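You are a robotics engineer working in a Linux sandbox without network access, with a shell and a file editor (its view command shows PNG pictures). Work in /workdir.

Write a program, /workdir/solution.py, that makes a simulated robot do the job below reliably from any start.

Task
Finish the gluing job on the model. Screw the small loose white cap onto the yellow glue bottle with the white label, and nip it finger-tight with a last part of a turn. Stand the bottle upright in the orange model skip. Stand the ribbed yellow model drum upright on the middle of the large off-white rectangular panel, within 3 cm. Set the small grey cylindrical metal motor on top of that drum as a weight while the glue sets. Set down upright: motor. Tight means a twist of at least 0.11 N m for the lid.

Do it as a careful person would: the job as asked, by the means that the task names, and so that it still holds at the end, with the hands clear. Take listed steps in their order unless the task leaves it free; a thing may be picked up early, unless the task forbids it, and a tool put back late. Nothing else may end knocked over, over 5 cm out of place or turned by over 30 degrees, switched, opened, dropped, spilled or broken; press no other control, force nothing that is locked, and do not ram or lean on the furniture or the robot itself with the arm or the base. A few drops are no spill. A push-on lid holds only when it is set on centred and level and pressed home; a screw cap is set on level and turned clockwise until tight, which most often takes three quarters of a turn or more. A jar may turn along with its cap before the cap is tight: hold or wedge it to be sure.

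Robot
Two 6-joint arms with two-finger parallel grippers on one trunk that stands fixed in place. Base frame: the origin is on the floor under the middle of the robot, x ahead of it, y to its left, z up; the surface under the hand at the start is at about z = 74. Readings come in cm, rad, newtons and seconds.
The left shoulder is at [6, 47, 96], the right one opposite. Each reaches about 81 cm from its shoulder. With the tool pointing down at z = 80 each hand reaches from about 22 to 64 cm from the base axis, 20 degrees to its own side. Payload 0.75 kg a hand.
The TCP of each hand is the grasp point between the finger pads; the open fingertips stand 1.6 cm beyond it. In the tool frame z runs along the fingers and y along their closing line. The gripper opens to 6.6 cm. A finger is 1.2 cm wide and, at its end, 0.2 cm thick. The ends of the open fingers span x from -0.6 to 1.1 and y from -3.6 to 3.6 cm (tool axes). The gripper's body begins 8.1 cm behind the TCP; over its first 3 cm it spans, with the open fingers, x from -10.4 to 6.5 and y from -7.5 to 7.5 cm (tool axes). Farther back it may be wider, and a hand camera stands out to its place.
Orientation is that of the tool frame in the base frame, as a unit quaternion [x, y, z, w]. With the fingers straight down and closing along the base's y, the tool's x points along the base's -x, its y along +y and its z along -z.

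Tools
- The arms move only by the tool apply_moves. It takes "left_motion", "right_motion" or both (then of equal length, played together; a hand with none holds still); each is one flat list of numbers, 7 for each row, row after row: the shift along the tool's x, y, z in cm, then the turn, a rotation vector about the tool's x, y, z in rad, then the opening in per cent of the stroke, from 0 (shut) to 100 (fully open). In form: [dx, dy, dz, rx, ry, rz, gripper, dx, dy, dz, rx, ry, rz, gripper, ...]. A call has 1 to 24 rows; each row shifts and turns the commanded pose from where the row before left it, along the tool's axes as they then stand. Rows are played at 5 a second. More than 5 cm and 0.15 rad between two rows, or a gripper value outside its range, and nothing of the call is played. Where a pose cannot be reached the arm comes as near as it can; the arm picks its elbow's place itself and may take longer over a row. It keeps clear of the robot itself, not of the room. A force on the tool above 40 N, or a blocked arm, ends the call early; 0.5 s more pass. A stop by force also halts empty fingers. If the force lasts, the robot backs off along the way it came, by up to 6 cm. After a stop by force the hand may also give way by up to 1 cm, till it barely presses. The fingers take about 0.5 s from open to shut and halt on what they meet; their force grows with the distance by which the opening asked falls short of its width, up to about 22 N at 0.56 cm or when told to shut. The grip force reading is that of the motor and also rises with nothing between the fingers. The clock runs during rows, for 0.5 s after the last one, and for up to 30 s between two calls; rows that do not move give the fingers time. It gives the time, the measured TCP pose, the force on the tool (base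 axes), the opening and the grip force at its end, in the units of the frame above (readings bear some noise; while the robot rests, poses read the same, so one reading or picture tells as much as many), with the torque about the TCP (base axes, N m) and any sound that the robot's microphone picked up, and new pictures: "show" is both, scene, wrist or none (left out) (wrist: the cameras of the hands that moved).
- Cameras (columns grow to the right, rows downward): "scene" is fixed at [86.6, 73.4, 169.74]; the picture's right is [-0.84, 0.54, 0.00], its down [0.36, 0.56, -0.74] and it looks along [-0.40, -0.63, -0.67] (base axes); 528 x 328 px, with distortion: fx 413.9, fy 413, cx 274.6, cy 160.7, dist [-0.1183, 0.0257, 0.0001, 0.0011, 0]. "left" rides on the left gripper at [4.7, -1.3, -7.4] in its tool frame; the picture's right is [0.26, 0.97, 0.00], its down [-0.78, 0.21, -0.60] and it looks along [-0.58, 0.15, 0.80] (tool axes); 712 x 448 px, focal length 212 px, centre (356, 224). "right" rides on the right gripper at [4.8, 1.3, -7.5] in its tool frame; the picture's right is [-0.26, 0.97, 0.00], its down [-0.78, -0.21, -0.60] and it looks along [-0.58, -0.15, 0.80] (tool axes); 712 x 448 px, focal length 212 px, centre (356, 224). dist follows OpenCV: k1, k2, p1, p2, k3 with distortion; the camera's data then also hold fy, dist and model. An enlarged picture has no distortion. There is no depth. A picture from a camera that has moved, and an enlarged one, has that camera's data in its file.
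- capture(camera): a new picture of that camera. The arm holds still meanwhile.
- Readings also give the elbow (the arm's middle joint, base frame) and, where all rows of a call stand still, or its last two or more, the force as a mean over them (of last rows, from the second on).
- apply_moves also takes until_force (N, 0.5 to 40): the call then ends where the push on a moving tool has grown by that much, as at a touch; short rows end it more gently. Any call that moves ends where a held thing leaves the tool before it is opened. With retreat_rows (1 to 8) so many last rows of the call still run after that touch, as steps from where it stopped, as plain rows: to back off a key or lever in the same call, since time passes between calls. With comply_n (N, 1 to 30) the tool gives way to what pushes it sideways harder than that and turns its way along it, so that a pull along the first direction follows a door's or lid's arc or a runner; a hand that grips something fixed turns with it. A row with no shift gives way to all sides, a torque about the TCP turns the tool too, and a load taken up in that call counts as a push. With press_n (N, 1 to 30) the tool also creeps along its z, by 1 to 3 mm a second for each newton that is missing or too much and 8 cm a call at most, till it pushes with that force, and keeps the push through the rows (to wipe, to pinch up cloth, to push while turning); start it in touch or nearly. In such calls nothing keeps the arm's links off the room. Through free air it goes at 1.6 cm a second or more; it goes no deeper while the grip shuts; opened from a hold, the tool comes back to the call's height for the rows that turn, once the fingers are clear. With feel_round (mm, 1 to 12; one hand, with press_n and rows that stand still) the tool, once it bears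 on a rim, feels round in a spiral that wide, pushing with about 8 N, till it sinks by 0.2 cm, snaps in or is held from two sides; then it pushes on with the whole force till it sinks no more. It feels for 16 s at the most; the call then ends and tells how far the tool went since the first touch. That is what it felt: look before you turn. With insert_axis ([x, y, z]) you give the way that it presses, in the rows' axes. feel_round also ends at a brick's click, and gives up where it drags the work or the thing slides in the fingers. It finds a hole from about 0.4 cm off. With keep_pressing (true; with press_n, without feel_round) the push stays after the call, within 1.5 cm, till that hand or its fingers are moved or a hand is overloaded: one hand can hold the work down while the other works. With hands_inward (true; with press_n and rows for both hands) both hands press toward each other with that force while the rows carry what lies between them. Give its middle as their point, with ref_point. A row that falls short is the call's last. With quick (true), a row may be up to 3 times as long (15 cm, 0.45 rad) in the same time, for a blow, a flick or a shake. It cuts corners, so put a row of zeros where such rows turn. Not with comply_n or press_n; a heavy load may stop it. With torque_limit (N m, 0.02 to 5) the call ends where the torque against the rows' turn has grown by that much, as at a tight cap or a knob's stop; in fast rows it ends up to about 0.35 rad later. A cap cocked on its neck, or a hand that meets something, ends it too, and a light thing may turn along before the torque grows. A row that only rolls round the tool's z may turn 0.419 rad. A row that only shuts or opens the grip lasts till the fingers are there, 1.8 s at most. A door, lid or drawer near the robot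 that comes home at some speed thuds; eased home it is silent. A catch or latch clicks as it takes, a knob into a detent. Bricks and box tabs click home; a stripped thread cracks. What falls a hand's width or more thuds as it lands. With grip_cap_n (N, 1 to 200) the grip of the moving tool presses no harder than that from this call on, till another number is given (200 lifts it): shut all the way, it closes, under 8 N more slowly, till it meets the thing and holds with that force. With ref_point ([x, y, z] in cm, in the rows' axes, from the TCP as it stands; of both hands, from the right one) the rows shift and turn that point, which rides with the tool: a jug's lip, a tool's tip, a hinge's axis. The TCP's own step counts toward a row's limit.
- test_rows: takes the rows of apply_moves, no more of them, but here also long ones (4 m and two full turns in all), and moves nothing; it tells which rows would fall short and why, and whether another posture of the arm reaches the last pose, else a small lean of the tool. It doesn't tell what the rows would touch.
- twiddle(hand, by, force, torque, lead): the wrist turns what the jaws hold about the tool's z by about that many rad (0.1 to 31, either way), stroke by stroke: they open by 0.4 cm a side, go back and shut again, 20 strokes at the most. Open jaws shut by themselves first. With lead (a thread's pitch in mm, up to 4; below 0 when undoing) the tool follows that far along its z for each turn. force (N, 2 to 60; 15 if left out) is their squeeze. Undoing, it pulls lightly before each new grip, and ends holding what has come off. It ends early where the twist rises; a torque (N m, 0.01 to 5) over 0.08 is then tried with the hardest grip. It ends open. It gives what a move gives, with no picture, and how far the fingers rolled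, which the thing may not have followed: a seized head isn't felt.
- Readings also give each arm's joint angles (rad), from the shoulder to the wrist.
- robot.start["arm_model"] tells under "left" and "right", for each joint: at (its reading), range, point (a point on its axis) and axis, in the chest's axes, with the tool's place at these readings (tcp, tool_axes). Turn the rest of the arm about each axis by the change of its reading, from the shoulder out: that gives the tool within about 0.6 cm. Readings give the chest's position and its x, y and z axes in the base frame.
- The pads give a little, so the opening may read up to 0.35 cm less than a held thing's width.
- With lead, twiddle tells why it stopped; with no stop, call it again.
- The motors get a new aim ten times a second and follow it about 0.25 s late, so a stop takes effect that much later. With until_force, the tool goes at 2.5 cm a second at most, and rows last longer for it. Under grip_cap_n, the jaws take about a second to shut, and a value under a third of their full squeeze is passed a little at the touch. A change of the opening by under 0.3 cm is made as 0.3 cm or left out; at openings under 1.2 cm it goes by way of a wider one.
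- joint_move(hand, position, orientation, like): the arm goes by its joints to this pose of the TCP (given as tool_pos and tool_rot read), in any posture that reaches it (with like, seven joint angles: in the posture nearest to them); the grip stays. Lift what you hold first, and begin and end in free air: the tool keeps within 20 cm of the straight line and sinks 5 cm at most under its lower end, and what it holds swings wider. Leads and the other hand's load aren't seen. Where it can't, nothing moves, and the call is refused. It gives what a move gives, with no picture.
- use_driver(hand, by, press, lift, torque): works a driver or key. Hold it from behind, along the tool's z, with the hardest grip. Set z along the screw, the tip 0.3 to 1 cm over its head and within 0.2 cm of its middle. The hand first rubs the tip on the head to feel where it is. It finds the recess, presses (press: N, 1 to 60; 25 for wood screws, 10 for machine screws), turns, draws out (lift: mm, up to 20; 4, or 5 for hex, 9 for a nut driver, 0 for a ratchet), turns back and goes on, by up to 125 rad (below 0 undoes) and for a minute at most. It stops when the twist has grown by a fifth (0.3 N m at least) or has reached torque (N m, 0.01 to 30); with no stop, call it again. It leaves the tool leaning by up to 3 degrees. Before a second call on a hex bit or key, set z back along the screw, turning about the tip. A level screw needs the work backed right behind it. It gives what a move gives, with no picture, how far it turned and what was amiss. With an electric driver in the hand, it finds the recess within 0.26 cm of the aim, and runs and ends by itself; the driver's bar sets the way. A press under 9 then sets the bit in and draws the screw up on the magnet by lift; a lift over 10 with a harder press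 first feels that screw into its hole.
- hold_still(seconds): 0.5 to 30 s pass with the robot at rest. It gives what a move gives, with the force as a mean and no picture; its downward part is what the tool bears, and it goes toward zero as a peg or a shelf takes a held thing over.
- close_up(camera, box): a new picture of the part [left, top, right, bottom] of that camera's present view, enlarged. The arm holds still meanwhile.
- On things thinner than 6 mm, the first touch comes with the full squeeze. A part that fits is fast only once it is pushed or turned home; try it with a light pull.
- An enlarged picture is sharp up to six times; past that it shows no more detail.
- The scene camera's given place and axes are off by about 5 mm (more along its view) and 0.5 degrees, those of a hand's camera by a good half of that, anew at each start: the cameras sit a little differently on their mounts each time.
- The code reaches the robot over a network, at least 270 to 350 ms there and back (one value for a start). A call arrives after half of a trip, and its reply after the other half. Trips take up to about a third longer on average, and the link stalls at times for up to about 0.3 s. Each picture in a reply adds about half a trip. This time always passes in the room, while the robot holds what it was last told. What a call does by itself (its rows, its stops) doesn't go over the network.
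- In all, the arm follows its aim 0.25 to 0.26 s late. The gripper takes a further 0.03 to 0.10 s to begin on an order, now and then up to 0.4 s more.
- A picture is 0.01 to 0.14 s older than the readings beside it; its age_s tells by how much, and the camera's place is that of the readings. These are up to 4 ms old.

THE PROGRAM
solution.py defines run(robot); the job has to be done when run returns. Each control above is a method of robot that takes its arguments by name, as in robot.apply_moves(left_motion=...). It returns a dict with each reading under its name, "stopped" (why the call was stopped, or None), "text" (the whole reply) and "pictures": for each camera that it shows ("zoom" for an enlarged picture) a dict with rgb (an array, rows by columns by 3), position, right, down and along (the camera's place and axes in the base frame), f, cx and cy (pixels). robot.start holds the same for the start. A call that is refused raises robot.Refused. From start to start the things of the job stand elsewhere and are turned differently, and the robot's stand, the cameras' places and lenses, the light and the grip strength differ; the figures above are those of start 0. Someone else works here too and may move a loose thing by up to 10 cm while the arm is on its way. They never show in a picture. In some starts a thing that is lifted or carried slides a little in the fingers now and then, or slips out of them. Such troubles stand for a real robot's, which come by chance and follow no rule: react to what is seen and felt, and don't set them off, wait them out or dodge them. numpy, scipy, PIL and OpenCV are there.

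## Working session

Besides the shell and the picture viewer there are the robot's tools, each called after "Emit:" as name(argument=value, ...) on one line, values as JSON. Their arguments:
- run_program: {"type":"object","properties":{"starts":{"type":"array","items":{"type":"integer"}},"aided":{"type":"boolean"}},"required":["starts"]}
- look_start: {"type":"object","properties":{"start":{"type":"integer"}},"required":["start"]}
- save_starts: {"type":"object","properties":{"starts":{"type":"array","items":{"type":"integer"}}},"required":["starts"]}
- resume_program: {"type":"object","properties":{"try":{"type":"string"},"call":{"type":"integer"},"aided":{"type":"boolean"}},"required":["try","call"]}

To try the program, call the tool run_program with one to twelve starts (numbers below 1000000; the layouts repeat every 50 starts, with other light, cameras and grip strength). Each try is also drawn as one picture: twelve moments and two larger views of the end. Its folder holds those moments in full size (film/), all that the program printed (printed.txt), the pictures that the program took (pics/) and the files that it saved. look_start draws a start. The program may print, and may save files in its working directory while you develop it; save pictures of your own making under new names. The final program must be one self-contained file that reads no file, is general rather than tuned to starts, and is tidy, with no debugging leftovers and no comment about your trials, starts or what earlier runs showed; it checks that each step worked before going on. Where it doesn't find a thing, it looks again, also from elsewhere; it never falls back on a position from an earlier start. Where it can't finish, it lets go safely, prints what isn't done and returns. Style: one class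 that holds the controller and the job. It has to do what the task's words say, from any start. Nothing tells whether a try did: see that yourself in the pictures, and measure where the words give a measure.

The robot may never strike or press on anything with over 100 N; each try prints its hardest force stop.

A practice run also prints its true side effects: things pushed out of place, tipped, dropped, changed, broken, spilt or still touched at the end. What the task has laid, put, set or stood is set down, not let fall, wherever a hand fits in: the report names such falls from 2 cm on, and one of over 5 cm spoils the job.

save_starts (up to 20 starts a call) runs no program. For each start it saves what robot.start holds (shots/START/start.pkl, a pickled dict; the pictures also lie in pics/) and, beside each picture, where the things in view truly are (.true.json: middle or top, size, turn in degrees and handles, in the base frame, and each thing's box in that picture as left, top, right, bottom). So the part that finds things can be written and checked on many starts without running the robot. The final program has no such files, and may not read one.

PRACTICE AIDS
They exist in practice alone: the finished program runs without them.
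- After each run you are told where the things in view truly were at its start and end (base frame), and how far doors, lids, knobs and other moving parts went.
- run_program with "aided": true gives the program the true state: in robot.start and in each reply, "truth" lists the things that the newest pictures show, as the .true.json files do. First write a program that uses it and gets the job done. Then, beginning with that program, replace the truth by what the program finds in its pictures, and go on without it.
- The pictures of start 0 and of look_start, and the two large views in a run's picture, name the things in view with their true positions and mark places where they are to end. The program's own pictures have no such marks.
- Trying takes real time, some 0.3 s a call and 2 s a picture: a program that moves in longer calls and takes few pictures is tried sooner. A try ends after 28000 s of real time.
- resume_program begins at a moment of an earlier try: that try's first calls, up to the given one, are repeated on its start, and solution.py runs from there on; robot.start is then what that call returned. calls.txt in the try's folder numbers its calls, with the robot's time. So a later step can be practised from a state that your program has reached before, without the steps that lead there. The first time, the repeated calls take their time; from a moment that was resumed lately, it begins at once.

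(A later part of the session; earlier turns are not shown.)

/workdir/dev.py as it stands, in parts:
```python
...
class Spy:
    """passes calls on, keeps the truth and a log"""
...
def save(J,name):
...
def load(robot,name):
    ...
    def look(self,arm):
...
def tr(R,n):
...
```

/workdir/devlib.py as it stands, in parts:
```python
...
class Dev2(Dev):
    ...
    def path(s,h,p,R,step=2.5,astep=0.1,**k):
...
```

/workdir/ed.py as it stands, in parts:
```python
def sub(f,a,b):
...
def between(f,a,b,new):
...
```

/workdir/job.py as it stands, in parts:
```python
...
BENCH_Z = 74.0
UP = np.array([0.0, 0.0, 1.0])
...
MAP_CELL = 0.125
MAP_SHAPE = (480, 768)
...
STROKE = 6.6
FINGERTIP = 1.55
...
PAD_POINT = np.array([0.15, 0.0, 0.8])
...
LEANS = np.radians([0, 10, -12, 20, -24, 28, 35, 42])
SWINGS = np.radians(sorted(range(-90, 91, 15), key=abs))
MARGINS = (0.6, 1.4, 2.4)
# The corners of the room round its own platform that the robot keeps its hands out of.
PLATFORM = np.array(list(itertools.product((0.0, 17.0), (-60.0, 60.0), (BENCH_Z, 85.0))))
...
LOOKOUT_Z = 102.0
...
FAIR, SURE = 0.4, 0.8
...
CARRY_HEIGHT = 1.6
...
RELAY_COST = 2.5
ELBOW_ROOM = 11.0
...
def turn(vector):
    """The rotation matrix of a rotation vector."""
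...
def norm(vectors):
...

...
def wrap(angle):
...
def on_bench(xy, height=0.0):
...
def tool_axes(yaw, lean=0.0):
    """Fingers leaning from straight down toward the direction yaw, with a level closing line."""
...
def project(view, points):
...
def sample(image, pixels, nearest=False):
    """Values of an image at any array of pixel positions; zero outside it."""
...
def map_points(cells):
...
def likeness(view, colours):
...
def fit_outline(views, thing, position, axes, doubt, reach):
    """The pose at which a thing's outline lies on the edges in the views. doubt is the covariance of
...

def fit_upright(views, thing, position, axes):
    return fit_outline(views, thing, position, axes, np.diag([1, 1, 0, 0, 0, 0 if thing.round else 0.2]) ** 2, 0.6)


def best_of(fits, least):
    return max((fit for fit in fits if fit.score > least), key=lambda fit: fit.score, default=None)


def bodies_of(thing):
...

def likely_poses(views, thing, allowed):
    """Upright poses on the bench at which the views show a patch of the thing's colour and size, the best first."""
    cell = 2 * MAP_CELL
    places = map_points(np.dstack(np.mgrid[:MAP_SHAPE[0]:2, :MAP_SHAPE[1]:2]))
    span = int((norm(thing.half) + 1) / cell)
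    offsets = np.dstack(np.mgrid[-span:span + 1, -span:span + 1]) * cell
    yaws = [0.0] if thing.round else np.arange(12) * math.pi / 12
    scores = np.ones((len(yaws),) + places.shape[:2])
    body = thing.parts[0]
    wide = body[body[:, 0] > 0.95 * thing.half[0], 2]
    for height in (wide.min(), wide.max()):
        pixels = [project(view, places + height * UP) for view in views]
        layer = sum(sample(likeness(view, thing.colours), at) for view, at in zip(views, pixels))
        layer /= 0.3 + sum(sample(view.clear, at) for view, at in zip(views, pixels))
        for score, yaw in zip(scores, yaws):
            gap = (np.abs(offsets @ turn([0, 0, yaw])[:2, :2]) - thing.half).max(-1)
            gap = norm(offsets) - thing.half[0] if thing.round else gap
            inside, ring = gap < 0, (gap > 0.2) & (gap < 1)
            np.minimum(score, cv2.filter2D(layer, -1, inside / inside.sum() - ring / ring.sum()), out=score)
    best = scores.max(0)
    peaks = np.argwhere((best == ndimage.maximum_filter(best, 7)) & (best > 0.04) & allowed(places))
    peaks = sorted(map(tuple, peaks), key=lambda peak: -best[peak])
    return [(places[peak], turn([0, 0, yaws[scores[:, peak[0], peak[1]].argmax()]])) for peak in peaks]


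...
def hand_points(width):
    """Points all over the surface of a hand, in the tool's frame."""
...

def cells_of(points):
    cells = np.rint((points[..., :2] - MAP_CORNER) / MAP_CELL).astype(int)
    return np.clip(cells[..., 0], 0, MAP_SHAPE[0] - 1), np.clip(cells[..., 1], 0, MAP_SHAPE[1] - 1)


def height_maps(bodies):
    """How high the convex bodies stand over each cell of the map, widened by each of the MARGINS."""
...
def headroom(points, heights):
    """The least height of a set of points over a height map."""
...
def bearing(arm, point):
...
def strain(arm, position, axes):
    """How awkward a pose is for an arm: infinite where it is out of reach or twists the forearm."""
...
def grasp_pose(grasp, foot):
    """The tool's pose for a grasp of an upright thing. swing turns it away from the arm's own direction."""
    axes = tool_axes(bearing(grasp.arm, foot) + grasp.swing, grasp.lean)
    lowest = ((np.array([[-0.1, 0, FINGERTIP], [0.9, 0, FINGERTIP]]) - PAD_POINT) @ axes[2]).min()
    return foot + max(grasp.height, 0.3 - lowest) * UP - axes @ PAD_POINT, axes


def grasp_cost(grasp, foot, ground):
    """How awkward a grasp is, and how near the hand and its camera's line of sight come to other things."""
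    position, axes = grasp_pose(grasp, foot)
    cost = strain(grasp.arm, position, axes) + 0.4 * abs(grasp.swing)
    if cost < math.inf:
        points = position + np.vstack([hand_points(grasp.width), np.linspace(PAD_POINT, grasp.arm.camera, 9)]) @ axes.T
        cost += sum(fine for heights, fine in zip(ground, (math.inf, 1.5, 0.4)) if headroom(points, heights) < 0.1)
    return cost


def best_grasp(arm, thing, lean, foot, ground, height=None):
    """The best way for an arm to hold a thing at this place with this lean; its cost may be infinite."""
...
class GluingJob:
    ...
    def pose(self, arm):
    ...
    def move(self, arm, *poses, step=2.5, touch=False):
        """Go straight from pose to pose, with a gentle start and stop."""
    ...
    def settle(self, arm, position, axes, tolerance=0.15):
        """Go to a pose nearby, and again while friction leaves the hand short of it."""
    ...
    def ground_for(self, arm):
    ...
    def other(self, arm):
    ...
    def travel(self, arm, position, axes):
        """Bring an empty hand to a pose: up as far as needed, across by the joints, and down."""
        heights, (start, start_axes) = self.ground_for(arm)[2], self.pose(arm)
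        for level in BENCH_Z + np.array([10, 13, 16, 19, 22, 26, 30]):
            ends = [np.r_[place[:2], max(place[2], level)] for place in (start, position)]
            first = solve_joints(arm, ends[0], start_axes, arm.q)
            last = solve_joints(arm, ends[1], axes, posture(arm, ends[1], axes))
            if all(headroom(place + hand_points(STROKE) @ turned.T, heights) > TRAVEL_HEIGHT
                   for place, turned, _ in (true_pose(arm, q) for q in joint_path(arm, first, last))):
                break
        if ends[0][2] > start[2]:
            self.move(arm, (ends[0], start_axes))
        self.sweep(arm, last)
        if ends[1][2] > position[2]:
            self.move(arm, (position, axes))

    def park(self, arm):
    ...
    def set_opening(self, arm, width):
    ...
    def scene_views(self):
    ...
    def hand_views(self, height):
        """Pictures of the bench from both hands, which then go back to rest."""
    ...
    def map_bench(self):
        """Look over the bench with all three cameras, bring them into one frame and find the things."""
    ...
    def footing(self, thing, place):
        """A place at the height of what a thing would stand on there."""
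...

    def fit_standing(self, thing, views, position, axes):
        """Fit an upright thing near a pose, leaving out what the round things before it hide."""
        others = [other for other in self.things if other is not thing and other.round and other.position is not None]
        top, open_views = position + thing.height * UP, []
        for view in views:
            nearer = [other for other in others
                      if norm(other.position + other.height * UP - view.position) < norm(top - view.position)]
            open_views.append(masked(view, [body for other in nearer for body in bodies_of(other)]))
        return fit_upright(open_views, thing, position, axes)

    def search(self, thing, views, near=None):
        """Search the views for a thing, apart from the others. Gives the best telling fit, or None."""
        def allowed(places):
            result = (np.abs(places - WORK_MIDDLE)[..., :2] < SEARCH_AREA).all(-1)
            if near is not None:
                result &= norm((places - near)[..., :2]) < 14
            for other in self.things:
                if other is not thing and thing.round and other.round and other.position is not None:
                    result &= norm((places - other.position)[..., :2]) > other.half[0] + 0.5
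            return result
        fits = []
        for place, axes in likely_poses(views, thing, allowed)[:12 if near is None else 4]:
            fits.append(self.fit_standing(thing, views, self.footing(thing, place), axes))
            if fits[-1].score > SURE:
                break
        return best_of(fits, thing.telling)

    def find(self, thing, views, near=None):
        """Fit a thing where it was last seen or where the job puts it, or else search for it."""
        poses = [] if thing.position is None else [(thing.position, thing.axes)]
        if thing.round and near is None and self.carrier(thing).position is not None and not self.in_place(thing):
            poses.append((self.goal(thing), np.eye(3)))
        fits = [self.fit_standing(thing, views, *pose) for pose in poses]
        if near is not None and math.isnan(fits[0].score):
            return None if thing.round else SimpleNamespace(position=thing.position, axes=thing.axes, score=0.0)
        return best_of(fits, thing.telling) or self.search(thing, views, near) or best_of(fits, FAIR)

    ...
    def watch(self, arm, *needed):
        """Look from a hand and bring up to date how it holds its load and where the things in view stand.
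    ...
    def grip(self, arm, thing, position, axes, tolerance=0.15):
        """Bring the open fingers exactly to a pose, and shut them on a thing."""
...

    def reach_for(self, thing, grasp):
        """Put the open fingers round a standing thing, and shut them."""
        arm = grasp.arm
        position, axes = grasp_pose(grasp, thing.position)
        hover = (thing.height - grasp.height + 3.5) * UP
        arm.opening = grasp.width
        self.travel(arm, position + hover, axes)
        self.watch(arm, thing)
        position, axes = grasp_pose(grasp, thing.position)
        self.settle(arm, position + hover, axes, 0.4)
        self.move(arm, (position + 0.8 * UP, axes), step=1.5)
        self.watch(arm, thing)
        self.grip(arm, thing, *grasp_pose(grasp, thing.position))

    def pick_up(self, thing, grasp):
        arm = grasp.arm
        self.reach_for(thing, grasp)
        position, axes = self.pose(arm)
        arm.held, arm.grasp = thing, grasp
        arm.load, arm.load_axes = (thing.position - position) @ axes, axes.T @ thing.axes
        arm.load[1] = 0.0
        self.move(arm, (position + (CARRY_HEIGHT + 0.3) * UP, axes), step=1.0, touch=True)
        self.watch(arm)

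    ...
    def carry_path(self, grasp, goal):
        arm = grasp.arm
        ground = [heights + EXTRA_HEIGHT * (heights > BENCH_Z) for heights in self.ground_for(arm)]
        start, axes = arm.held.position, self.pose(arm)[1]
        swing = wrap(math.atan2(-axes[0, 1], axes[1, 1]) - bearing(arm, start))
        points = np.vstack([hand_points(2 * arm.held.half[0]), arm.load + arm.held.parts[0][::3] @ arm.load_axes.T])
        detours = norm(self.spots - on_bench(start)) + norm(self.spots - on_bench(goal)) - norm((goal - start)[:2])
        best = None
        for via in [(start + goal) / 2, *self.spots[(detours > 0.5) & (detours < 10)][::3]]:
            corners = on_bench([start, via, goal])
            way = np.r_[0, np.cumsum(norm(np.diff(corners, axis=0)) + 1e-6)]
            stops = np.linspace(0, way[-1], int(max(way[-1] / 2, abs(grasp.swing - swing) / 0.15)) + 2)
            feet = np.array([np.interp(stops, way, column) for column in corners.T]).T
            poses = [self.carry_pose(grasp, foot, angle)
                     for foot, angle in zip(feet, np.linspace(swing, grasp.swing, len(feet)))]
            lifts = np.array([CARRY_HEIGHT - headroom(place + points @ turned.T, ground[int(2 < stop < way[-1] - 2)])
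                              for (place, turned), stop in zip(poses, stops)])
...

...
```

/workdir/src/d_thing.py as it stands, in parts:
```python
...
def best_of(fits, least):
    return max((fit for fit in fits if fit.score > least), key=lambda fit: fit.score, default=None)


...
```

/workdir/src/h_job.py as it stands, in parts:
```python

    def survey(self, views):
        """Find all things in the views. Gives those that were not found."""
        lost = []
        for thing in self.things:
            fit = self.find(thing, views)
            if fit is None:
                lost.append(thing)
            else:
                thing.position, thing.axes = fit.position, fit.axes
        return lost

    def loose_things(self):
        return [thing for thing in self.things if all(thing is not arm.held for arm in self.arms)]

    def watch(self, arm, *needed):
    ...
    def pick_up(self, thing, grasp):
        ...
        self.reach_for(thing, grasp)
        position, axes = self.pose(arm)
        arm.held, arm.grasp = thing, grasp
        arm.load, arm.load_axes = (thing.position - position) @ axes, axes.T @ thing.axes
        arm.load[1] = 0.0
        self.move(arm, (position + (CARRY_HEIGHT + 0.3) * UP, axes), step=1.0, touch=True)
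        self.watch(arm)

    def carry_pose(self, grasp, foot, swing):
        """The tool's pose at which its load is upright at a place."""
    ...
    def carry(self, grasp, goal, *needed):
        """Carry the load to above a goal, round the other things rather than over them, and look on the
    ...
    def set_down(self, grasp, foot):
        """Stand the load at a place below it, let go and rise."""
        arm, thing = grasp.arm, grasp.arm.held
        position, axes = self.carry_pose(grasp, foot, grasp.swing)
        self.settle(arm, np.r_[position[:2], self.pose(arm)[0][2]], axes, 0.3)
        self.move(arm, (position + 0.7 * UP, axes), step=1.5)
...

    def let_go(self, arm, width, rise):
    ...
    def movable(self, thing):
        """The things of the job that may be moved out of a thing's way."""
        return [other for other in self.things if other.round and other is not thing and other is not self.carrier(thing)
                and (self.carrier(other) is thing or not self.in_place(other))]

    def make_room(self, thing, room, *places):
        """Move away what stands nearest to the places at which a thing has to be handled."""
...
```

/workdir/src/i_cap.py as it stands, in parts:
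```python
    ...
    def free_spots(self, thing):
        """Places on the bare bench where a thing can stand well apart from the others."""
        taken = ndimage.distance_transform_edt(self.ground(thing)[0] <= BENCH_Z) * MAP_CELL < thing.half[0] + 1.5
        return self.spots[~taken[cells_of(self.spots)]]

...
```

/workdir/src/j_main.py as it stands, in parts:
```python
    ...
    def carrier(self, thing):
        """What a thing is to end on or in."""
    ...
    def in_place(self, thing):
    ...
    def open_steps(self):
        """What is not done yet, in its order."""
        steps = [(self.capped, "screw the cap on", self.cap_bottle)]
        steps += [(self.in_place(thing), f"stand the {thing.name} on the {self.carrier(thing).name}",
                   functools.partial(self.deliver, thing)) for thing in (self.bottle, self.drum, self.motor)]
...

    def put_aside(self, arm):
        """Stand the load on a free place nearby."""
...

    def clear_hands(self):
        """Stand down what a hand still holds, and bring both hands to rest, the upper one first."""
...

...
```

```bash
cd /workdir && cat t22.py | head -40; cat > t24.py <<'E'
from dev import *
J=pickle.load(open('runs/040_start50/'+sorted(f for f in __import__('os').listdir('runs/040_start50') if f.startswith('J'))[0],'rb'))
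rng=np.random.default_rng(0); ground=height_maps([PLATFORM])
for th in (J.drum,J.motor,J.bottle):
  r=th.half[0]
  for lam in (-11,-16,-20,-28,-36,-45):
    ok=0;n=0;lv=0
    for x in range(28,56,4):
      for y in range(-24,25,6):
        foot=on_bench([x,y])
        lv+=min(best_grasp(a,th,math.radians(lam+90),foot,ground).cost for a in J.arms)<math.inf
        for yaw in np.arange(12)*math.pi/6:
          n+=1; c=[]
          for arm in J.arms:
            sw=wrap(yaw-bearing(arm,foot))
            g=SimpleNamespace(arm=arm,lean=math.radians(lam),swing=sw,height=r,width=6.6)
            c.append(grasp_cost(g,foot,ground) if abs(sw)<2.88 else math.inf)
          ok+=min(c)<math.inf
    print(th.name,lam,'take %.2f'%(ok/n),'leave %.2f'%(lv*12/n))
E
python3 t24.py
```

```text
"""offline planning of the whole job with ideal execution, one thing moved at random"""
from dataset import *
class Ideal(GluingJob):
    def transfer(s,thing,plan,goal,*n):
        s.log.append('%s %s l%d c%.1f'%(thing.name[0],plan.take.arm.name[0],np.degrees(plan.take.lean),plan.cost)); thing.position=goal().copy()
    def make_room(s,*a): s.log.append('ROOM'); return GluingJob.make_room(s,*a)
    def park(s,a): pass
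    def hold_bottle(s,g):
        s.log.append('HOLD %s %s sw%d c%.1f'%(g.arm.name[0],s.bottle.position[:2].round(),np.degrees(g.swing),g.cost))
        s.capped,s.things=True,s.things[:-1]; s.bottle.height=10.1; raise StopIteration
def run1(s,seed):
    J,views,T=get(s); J.__class__=Ideal; J.log=[]; J.capped=False
    for t in J.things:
        x=T[NAMES[t.name]]; t.position=on_bench(x['centre']); t.axes=turn([0,0,np.radians(x['yaw'])*(not t.round)])
    if seed:
        rng=np.random.default_rng(seed*1000+int(s)); t=J.things[rng.integers(6)]; home=t.position
        h=height_maps([b for o in J.things if o is not t for b in bodies_of(o)])[0]
        for i in range(200):
            a=rng.uniform(0,6.3); t.position=home+rng.uniform(5,10)*np.array([np.cos(a),np.sin(a),0])
            pts=np.vstack(bodies_of(t)); pts=np.vstack([pts,(pts+t.position)/2,(pts+pts[::-1])/2,(pts+np.roll(pts,1,0))/2,(pts+np.roll(pts,2,0))/2])
            if (h[cells_of(pts)]<=BENCH_Z).all() and norm(J.spots-t.position).min()<4+3*(not t.round) or i==199: break
        if i==199: t.position=home
        J.log.append('[%s>%s]'%(t.name,t.position[:2].round()))
    t0=time.time()
    for i in range(14):
        if not J.open_steps(): break
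        try: J.open_steps()[0][1]()
        except StopIteration: pass
        except Setback as e: J.log.append('FAIL %s'%e); break
    else: J.log.append('FAIL loop')
    print(s,seed,'%.0fs'%(time.time()-t0),' | '.join(J.log),flush=True)
if __name__=='__main__':
    for seed in eval(sys.argv[2]):
        for s in eval(sys.argv[1]):
            try: run1(str(s),seed)
            except (KeyError,FileNotFoundError) as e: print(s,'missing',e)
drum -11 take 0.79 leave 0.00
drum -16 take 0.77 leave 0.00
drum -20 take 0.75 leave 0.90
drum -28 take 0.62 leave 0.94
drum -36 take 0.47 leave 1.00
drum -45 take 0.30 leave 1.00
motor -11 take 0.79 leave 0.00
motor -16 take 0.77 leave 0.00
motor -20 take 0.75 leave 0.00
motor -28 take 0.62 leave 0.92
motor -36 take 0.47 leave 1.00
motor -45 take 0.29 leave 1.00
bottle -11 take 0.79 leave 0.90
bottle -16 take 0.77 leave 0.89
bottle -20 take 0.75 leave 0.89
bottle -28 take 0.62 leave 0.92
bottle -36 take 0.47 leave 1.00
bottle -45 take 0.29 leave 1.00
```

```bash
cd /workdir && cat > /tmp/e1.py <<'E'
import sys; sys.path.insert(0,'/workdir')
from ed import *
sub('a_head.py','''MARGINS = (0.6''','''MOST_SWING = math.radians(165)
# A lying thing that is taken with this lean can be stood up by a quarter turn about the closing line.
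RAISING_LEAN = math.radians(-28)
MARGINS = (0.6''')
between('d_thing.py','def fit_upright','def best_of','''def lies(axes):
    return axes[2, 2] < 0.7


def fit_resting(views, thing, position, axes):
    """Fit a thing that may only have shifted and turned on what it rests on."""
    yaw = 0.2 if lies(axes) or not thing.round else 0.0
    return fit_outline(views, thing, position, axes, np.diag([1, 1, 0, 0, 0, yaw]) ** 2, 0.6)


''')
between('d_thing.py','def likely_poses',None,'''def likely_places(views, thing, allowed, lying):
    """Places on the bench, each with a yaw, at which the views show a patch of the thing's colour and size,
    the best first."""
    cell, body, disc = 2 * MAP_CELL, thing.parts[0], thing.round and not lying
    wide = body[body[:, 0] > 0.95 * thing.half[0], 2]
    half, heights = ([thing.middle[2], thing.half[0]], thing.half[:1]) if lying else (thing.half, [wide.min(), wide.max()])
    places = map_points(np.dstack(np.mgrid[:MAP_SHAPE[0]:2, :MAP_SHAPE[1]:2]))
    span = int((norm(half) + 1) / cell)
    offsets = np.dstack(np.mgrid[-span:span + 1, -span:span + 1]) * cell
    yaws = [0.0] if disc else np.arange(12) * math.pi / 12
    scores = np.ones((len(yaws),) + places.shape[:2])
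    for height in heights:
        pixels = [project(view, places + height * UP) for view in views]
        layer = sum(sample(likeness(view, thing.colours), at) for view, at in zip(views, pixels))
        layer /= 0.3 + sum(sample(view.clear, at) for view, at in zip(views, pixels))
        for score, yaw in zip(scores, yaws):
            gap = norm(offsets) - half[0] if disc else (np.abs(offsets @ turn([0, 0, yaw])[:2, :2]) - half).max(-1)
            inside, ring = gap < 0, (gap > 0.2) & (gap < 1)
            np.minimum(score, cv2.filter2D(layer, -1, inside / inside.sum() - ring / ring.sum()), out=score)
    best = scores.max(0)
    peaks = np.argwhere((best == ndimage.maximum_filter(best, 7)) & (best > 0.04) & allowed(places))
    peaks = sorted(map(tuple, peaks), key=lambda peak: -best[peak])
    return [(places[peak], yaws[scores[:, peak[0], peak[1]].argmax()]) for peak in peaks]
''')
between('e_plan.py','def grasp_cost',None,'''def grip_spot(thing):
    """The point on a thing's support that lies below where it is gripped."""
    return thing.position + lies(thing.axes) * (thing.grip_height * thing.axes[:, 2] - thing.half[0] * UP)


def make_grasp(arm, thing, lean, swing, height, foot, ground):
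    """A grasp with its cost: how awkward it is at this place, and how near the hand and its camera's line
    of sight come to other things."""
    grasp = SimpleNamespace(arm=arm, lean=lean, swing=swing, height=height, width=min(STROKE, 2 * thing.half[0] + 2.4))
    position, axes = grasp_pose(grasp, foot)
    grasp.cost = strain(arm, position, axes) + 0.4 * abs(swing) if abs(swing) < MOST_SWING else math.inf
    if grasp.cost < math.inf:
        points = position + np.vstack([hand_points(grasp.width), np.linspace(PAD_POINT, arm.camera, 9)]) @ axes.T
        grasp.cost += sum(fine for heights, fine in zip(ground, (math.inf, 1.5, 0.4)) if headroom(points, heights) < 0.1)
    return grasp


def best_grasp(arm, thing, lean, foot, ground, height=None):
    """The best way for an arm to hold an upright thing at this place with this lean; its cost may be infinite."""
    best = None
    for swing in SWINGS:
        if best is not None and best.cost <= 0.4 * abs(swing):
            break
        grasp = make_grasp(arm, thing, lean, swing, height or thing.grip_height, foot, ground)
        if best is None or grasp.cost < best.cost:
            best = grasp
    return best
''')
sub('e_plan.py','''"""The tool's pose for a grasp of an upright thing. swing turns it away from the arm's own direction."""''','''"""The tool's pose for a grasp above a foot point. swing turns it away from the arm's own direction."""''')
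sub('g_ctrl.py','''    def fit_standing(self, thing, views, position, axes):
        """Fit an upright thing near a pose,''','''    def fit_among_others(self, thing, views, position, axes):
        """Fit a thing near a pose,''')
sub('g_ctrl.py','return fit_upright(open_views','return fit_resting(open_views')
sub('g_ctrl.py','def search(self, thing, views, near=None):','def search(self, thing, views, near=None, lying=False):')
between('g_ctrl.py','        for place, axes in likely_poses','    def find(self','''        for place, yaw in likely_places(views, thing, allowed, lying)[:12 if near is None else 4]:
            foot = self.footing(thing, place)
            poses = [(foot, turn([0, 0, yaw]))]
            if lying:
                poses = [(foot + thing.half[0] * UP - axes @ thing.middle, axes)
                         for axes in (tool_axes(yaw, math.pi / 2), tool_axes(yaw, -math.pi / 2))]
            fits += [self.fit_among_others(thing, views, *pose) for pose in poses]
            if best_of(fits, SURE):
                break
        return best_of(fits, thing.telling)

''')
sub('g_ctrl.py','fits = [self.fit_standing(thing, views, *pose) for pose in poses]','fits = [self.fit_among_others(thing, views, *pose) for pose in poses]')
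sub('g_ctrl.py','''        """Bring an empty hand to a pose: up as far as needed, across by the joints, and down."""
        heights, (start, start_axes) = self.ground_for(arm)[2], self.pose(arm)''','''        """Bring a hand to a pose: up as far as needed, across by the joints, and down."""
        heights, points, (start, start_axes) = self.ground_for(arm)[2], points_with_load(arm), self.pose(arm)''')
sub('g_ctrl.py','place + hand_points(STROKE) @ turned.T','place + points @ turned.T')
sub('e_plan.py','def cells_of','''def points_with_load(arm):
    """Points on a hand and on what it holds, in the tool's frame."""
    if arm.held is None:
        return hand_points(STROKE)
    return np.vstack([hand_points(2 * arm.held.half[0]), arm.load + np.vstack(arm.held.parts)[::3] @ arm.load_axes.T])


def cells_of''')
sub('h_job.py','''        start, axes = arm.held.position, self.pose(arm)[1]
''','''        start, axes, points = arm.held.position, self.pose(arm)[1], points_with_load(arm)
''')
sub('h_job.py','''        points = np.vstack([hand_points(2 * arm.held.half[0]), arm.load + arm.held.parts[0][::3] @ arm.load_axes.T])
''','')
between('h_job.py','    def reach_for','    def pick_up','''    def reach_for(self, thing, grasp):
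        """Put the open fingers round a thing, and shut them."""
        arm = grasp.arm
        position, axes = grasp_pose(grasp, grip_spot(thing))
        hover = (np.vstack(bodies_of(thing))[:, 2].max() - grip_spot(thing)[2] - grasp.height + 3.5) * UP
        arm.opening = grasp.width
        self.travel(arm, position + hover, axes)
        self.watch(arm, thing)
        position, axes = grasp_pose(grasp, grip_spot(thing))
        self.settle(arm, position + hover, axes, 0.4)
        self.move(arm, (position + 0.8 * UP, axes), step=1.5)
        self.watch(arm, thing)
        self.grip(arm, thing, *grasp_pose(grasp, grip_spot(thing)))

''')
E
python3 /tmp/e1.py && sh build.sh && grep -n "grasp_cost\|fit_standing\|fit_upright\|likely_poses" job.py dev.py; cat dataset.py; cat t21.py
```

```text
"""rebuild the first survey's views of a run: data/<start>.pkl = (J, views, truth)"""
from dev import *
import glob,json,os,re,colstat
from PIL import Image
def pic(f):
    d=json.load(open(f[:-4]+'.json')); d['rgb']=np.array(Image.open(f).convert('RGB')); return d
class Fake:
    def __init__(s,files): s.files=list(files)
    def close_up(s,**k): return {'pictures':{'zoom':pic(s.files.pop(0))}}
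def build(run):
    f=sorted(glob.glob(run+'/J*.pkl'))
    if not f: return
    J=pickle.load(open(f[0],'rb')); ps=[p for p in sorted(glob.glob(run+'/pics/*.png')) if '/000_' not in p]
    J.robot=Fake([p for p in ps if 'zoom' in p][:6]); views=J.scene_views(); J.robot=None
    for p in [p for p in ps if 'zoom' not in p][:6]:
        arm=J.left if 'left' in p else J.right; d=pic(p); v=make_view(d)
        def mask(v):
            axes=v.axes@arm.camera_axes.T; position=v.position-axes@arm.camera; v.clear[:]=1
            for body in hand_bodies(STROKE)[:-len(HAND_BOXES)]: blank_out(v.clear,v,position+body@axes.T,v.f*0.012)
        mask(v)
        if register(v,J.bench_map,4.0) is not None: views.append(v)
    for v in views: v.bench=None
    return J,views
def get(s):
    J,views=pickle.load(open('data/%s.pkl'%s,'rb')); new=make_things()
    *J.things,J.neck=new; J.panel,J.skip,J.drum,J.bottle,J.motor,J.cap=J.things
    return J,views,colstat.truth(int(s)%50)
if __name__=='__main__':
    os.makedirs('data',exist_ok=True)
    for run in sorted(glob.glob('runs/0[2-9]*_start*')+glob.glob('runs/[1-9]*_start*'))[::-1]:
        s=run.split('start')[1]
        if int(run[5:8])>=23 and not os.path.exists('data/%s.pkl'%s) and os.path.exists(run+'/J022.pkl'):
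            r=build(run); pickle.dump(r,open('data/%s.pkl'%s,'wb')); print(s,len(r[1]),end='; ',flush=True)
from dataset import *
for s in sys.argv[1:]:
    J,views,T=get(s); t0=time.time(); line='%s:'%s
    for name,vs in (('all',views),('scene',views[:6]),('hand',views[6:])):
        for t in J.things: t.position=None; t.axes=np.eye(3)
        lost=J.survey(vs)
        bad=[(t.name,t.position[:2].round()) for t in J.things if t.position is not None and NAMES[t.name] in T and norm(t.position[:2]-T[NAMES[t.name]]['centre'][:2])>1.5]
        if lost or bad: line+=' %s: lost %s bad %s;'%(name,[t.name for t in lost],bad)
    print(line,'%.0fs'%(time.time()-t0),flush=True)
```

```bash
cd /workdir && cat > /tmp/e2.py <<'E'
import sys; sys.path.insert(0,'/workdir')
from ed import *
sub('d_thing.py','for fit in fits if fit.score > least','for fit in fits if fit and fit.score > least')
between('h_job.py','    def survey','    def loose_things','''    def survey(self, views):
        """Find all things in the views; a tall one may have fallen over. Gives those that were not found."""
        lost = []
        for thing in self.things:
            fit = self.find(thing, views)
            if thing.position is not None and thing.height > 2 * thing.half[0] and not best_of([fit], SURE):
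                fit = best_of([fit, self.search(thing, views, lying=True)], FAIR)
            if fit is None:
                lost.append(thing)
            else:
                thing.position, thing.axes = fit.position, fit.axes
        return lost

''')
sub('h_job.py','''        position, axes = self.pose(arm)
        thing.position, thing.axes = np.r_[(position + axes @ arm.load)[:2], foot[2]], np.eye(3)
        self.let_go(arm, grasp.width, thing.height - grasp.height + 3.5)
        self.watch(arm, thing)
''','''        self.leave_load(grasp, foot[2], np.eye(3))

    def leave_load(self, grasp, level, axes):
        """Let go of a load that rests with its foot at this level, rise, and see that it stays."""
        arm, thing = grasp.arm, grasp.arm.held
        position, hand_axes = self.pose(arm)
        thing.position, thing.axes = np.r_[(position + hand_axes @ arm.load)[:2], level], axes
        self.let_go(arm, grasp.width, hover_height(thing, grasp))
        self.watch(arm, thing)
''')
sub('h_job.py','''        arm, thing = grasp.arm, grasp.arm.held
        position, axes = self.carry_pose(grasp, foot, grasp.swing)
        self.settle(arm, np.r_''','''        arm = grasp.arm
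        position, axes = self.carry_pose(grasp, foot, grasp.swing)
        self.settle(arm, np.r_''')
sub('h_job.py','''hover = (np.vstack(bodies_of(thing))[:, 2].max() - grip_spot(thing)[2] - grasp.height + 3.5) * UP''','''hover = hover_height(thing, grasp) * UP''')
sub('e_plan.py','def make_grasp','''def hover_height(thing, grasp):
    """How far above a grasp the fingers are well clear of the thing."""
    return np.ptp(np.vstack(bodies_of(thing))[:, 2]) - grasp.height + 3.5


def make_grasp''')
sub('h_job.py','''        return [other for other in self.things if other.round and other is not thing and other is not self.carrier(thing)
                and (self.carrier(other) is thing or not self.in_place(other))]''','''        return [other for other in self.things if other.round and other is not thing and other is not self.carrier(thing)
                and not lies(other.axes) and (self.carrier(other) is thing or not self.in_place(other))]''')
sub('i_cap.py','''        """Places on the bare bench where a thing can stand well apart from the others."""
        taken = ndimage.distance_transform_edt(self.ground(thing)[0] <= BENCH_Z) * MAP_CELL < thing.half[0] + 1.5
''','''        """Places on the bare bench where a thing can rest well apart from the others."""
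        room = thing.grip_height if lies(thing.axes) else thing.half[0]
        taken = ndimage.distance_transform_edt(self.ground(thing)[0] <= BENCH_Z) * MAP_CELL < room + 1.5
''')
sub('j_main.py','''        steps = [(self.capped, "screw the cap on", self.cap_bottle)]
''','''        steps = [(not lies(thing.axes), f"stand the {thing.name} up again", functools.partial(self.stand_up, thing))
                 for thing in self.things]
        steps += [(self.capped, "screw the cap on", self.cap_bottle)]
''')
between('j_main.py','    def put_aside','    def clear_hands','''    def stand_up(self, thing):
        """Stand up a thing that has fallen over, or where no grasp allows that, turn it so that one does."""
        ground, spot, heading = self.ground(thing), grip_spot(thing), math.atan2(*thing.axes[1::-1, 2])
        grasps = [make_grasp(arm, thing, lean, wrap(heading - bearing(arm, spot)), thing.half[0], spot, ground)
                  for arm in self.arms for lean in (RAISING_LEAN, *LEANS)]
        grasp = min(grasps, key=lambda grasp: grasp.cost + (grasp.lean != RAISING_LEAN) * (RELAY_COST + abs(grasp.lean)))
        if grasp.cost == math.inf:
            return self.make_room(thing, ELBOW_ROOM, spot)
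        self.park(self.other(grasp.arm))
        self.pick_up(thing, grasp)
        self.put_aside(grasp.arm)

    def put_aside(self, arm):
        """Stand the load on a free place nearby."""
        thing, ground, lean = arm.held, self.ground_for(arm), arm.grasp.lean
        spots = self.free_spots(thing)
        spots = [self.footing(thing, thing.position)] if not len(spots) else spots[np.argsort(norm(spots - thing.position))]
        if lies(thing.axes) and lean != RAISING_LEAN:
            return self.lay_down(arm, spots[:60], ground)
        lean += lies(thing.axes) * math.pi / 2
        arm.grasp, spot = min(((best_grasp(arm, thing, lean, spot, ground), spot) for spot in spots[:60]),
                              key=lambda option: option[0].cost + 0.15 * norm(option[1] - thing.position))
        if lies(thing.axes):
            self.travel(arm, *self.carry_pose(arm.grasp, spot + 2 * CARRY_HEIGHT * UP, arm.grasp.swing))
            self.watch(arm)
        self.carry(arm.grasp, lambda: spot)
        self.set_down(arm.grasp, spot)

    def lay_down(self, arm, spots, ground):
        """Lay the load down on one of the spots, turned so that it can be stood up from there."""
        thing, options = arm.held, []
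        for spot, swing in itertools.product(spots, np.radians([-130, -100, 100, 130])):
            grasp, later = (make_grasp(arm, thing, lean, swing, thing.half[0], spot, ground)
                            for lean in (arm.grasp.lean, RAISING_LEAN))
            options.append((grasp.cost + min(later.cost, 10) + 0.15 * norm(spot - thing.position), grasp, spot))
        _, grasp, spot = min(options, key=lambda option: option[0])
        position, axes = grasp_pose(grasp, spot)
        self.travel(arm, position + CARRY_HEIGHT * UP, axes)
        self.watch(arm)
        gap = headroom(np.vstack(bodies_of(thing)), ground[0])
        self.move(arm, (self.pose(arm)[0] - (gap + 0.3) * UP, axes), step=0.6, touch=True)
        self.leave_load(grasp, BENCH_Z + thing.half[0], tool_axes(bearing(arm, spot) + grasp.swing, math.pi / 2))

''')
E
python3 /tmp/e2.py && sh build.sh && cat > solution.py <<'E'
import sys; sys.path.insert(0,'/workdir')
from dev import *
def topple(J,th,rng):
    """push a thing over with the shut fingers, in a free direction"""
    g=J.ground(th)
    for i in range(300):
        yaw=rng.uniform(-3.14,3.14); d=np.array([np.cos(yaw),np.sin(yaw),0]); arm=J.left if th.position[1]>0 else J.right
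        pts=th.position+np.linspace(0,th.height+5,12)[:,None]*d
        if (g[2][cells_of(pts)]>BENCH_Z).any() or norm(J.spots-pts[8]).min()>3: continue
        ax=tool_axes(bearing(arm,th.position)); h=th.parts[0][:,2].max()-0.9+FINGERTIP
        a=th.position-(th.half[0]+2)*d+h*UP; b=th.position+(1.6+0.5*(th.name=='bottle'))*d+h*UP
        if strain(arm,a,ax)<1e9 and strain(arm,b,ax)<1e9 and min(headroom(p+hand_points(1.0)@ax.T,g[1]) for p in(a,b))>0.5: break
    else: print('no way',th.name); return
    J.set_opening(arm,0.5); J.travel(arm,a+6*UP,ax); J.look(arm); J.move(arm,(a,ax)); J.move(arm,(b,ax),step=1.0,touch=True); J.move(arm,(b+8*UP,ax),touch=True); J.set_opening(arm,STROKE); J.park(arm)
    print('pushed',th.name,'toward %.0f'%np.degrees(yaw),tr(J.robot,th.name)); return yaw
def run(robot):
    R=Spy(robot); J=GluingJob(R); J.map_bench(); rng=np.random.default_rng(int(J.drum.position[0]*100)); yaws={}
    import io,contextlib
    with contextlib.redirect_stdout(io.StringIO()) as f:
      for th in (J.drum,J.motor,J.bottle)[:2+rng.integers(2)]:
        yaws[th.name]=topple(J,th,rng); J.survey(J.scene_views())
    print('\n'.join(l for l in f.getvalue().split('\n') if l.startswith(('pushed','no way'))))
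    save(J,'toppled.pkl')
    views=J.hand_views(LOOKOUT_Z)+J.scene_views()
    for v in views: v.bench=None
    r=J.robot; J.robot=None; pickle.dump((J,views,R.truth,yaws),open('lying.pkl','wb')); J.robot=r
    print('lost',[t.name for t in J.survey(views)])
    for t in (J.drum,J.motor,J.bottle): print(t.name,t.position+t.axes[:,2]*t.height/2,t.axes[:,2],'%.0f'%np.degrees(math.atan2(*t.axes[1::-1,2])),'|',tr(R,t.name))
E
```

```text
(no output)
```

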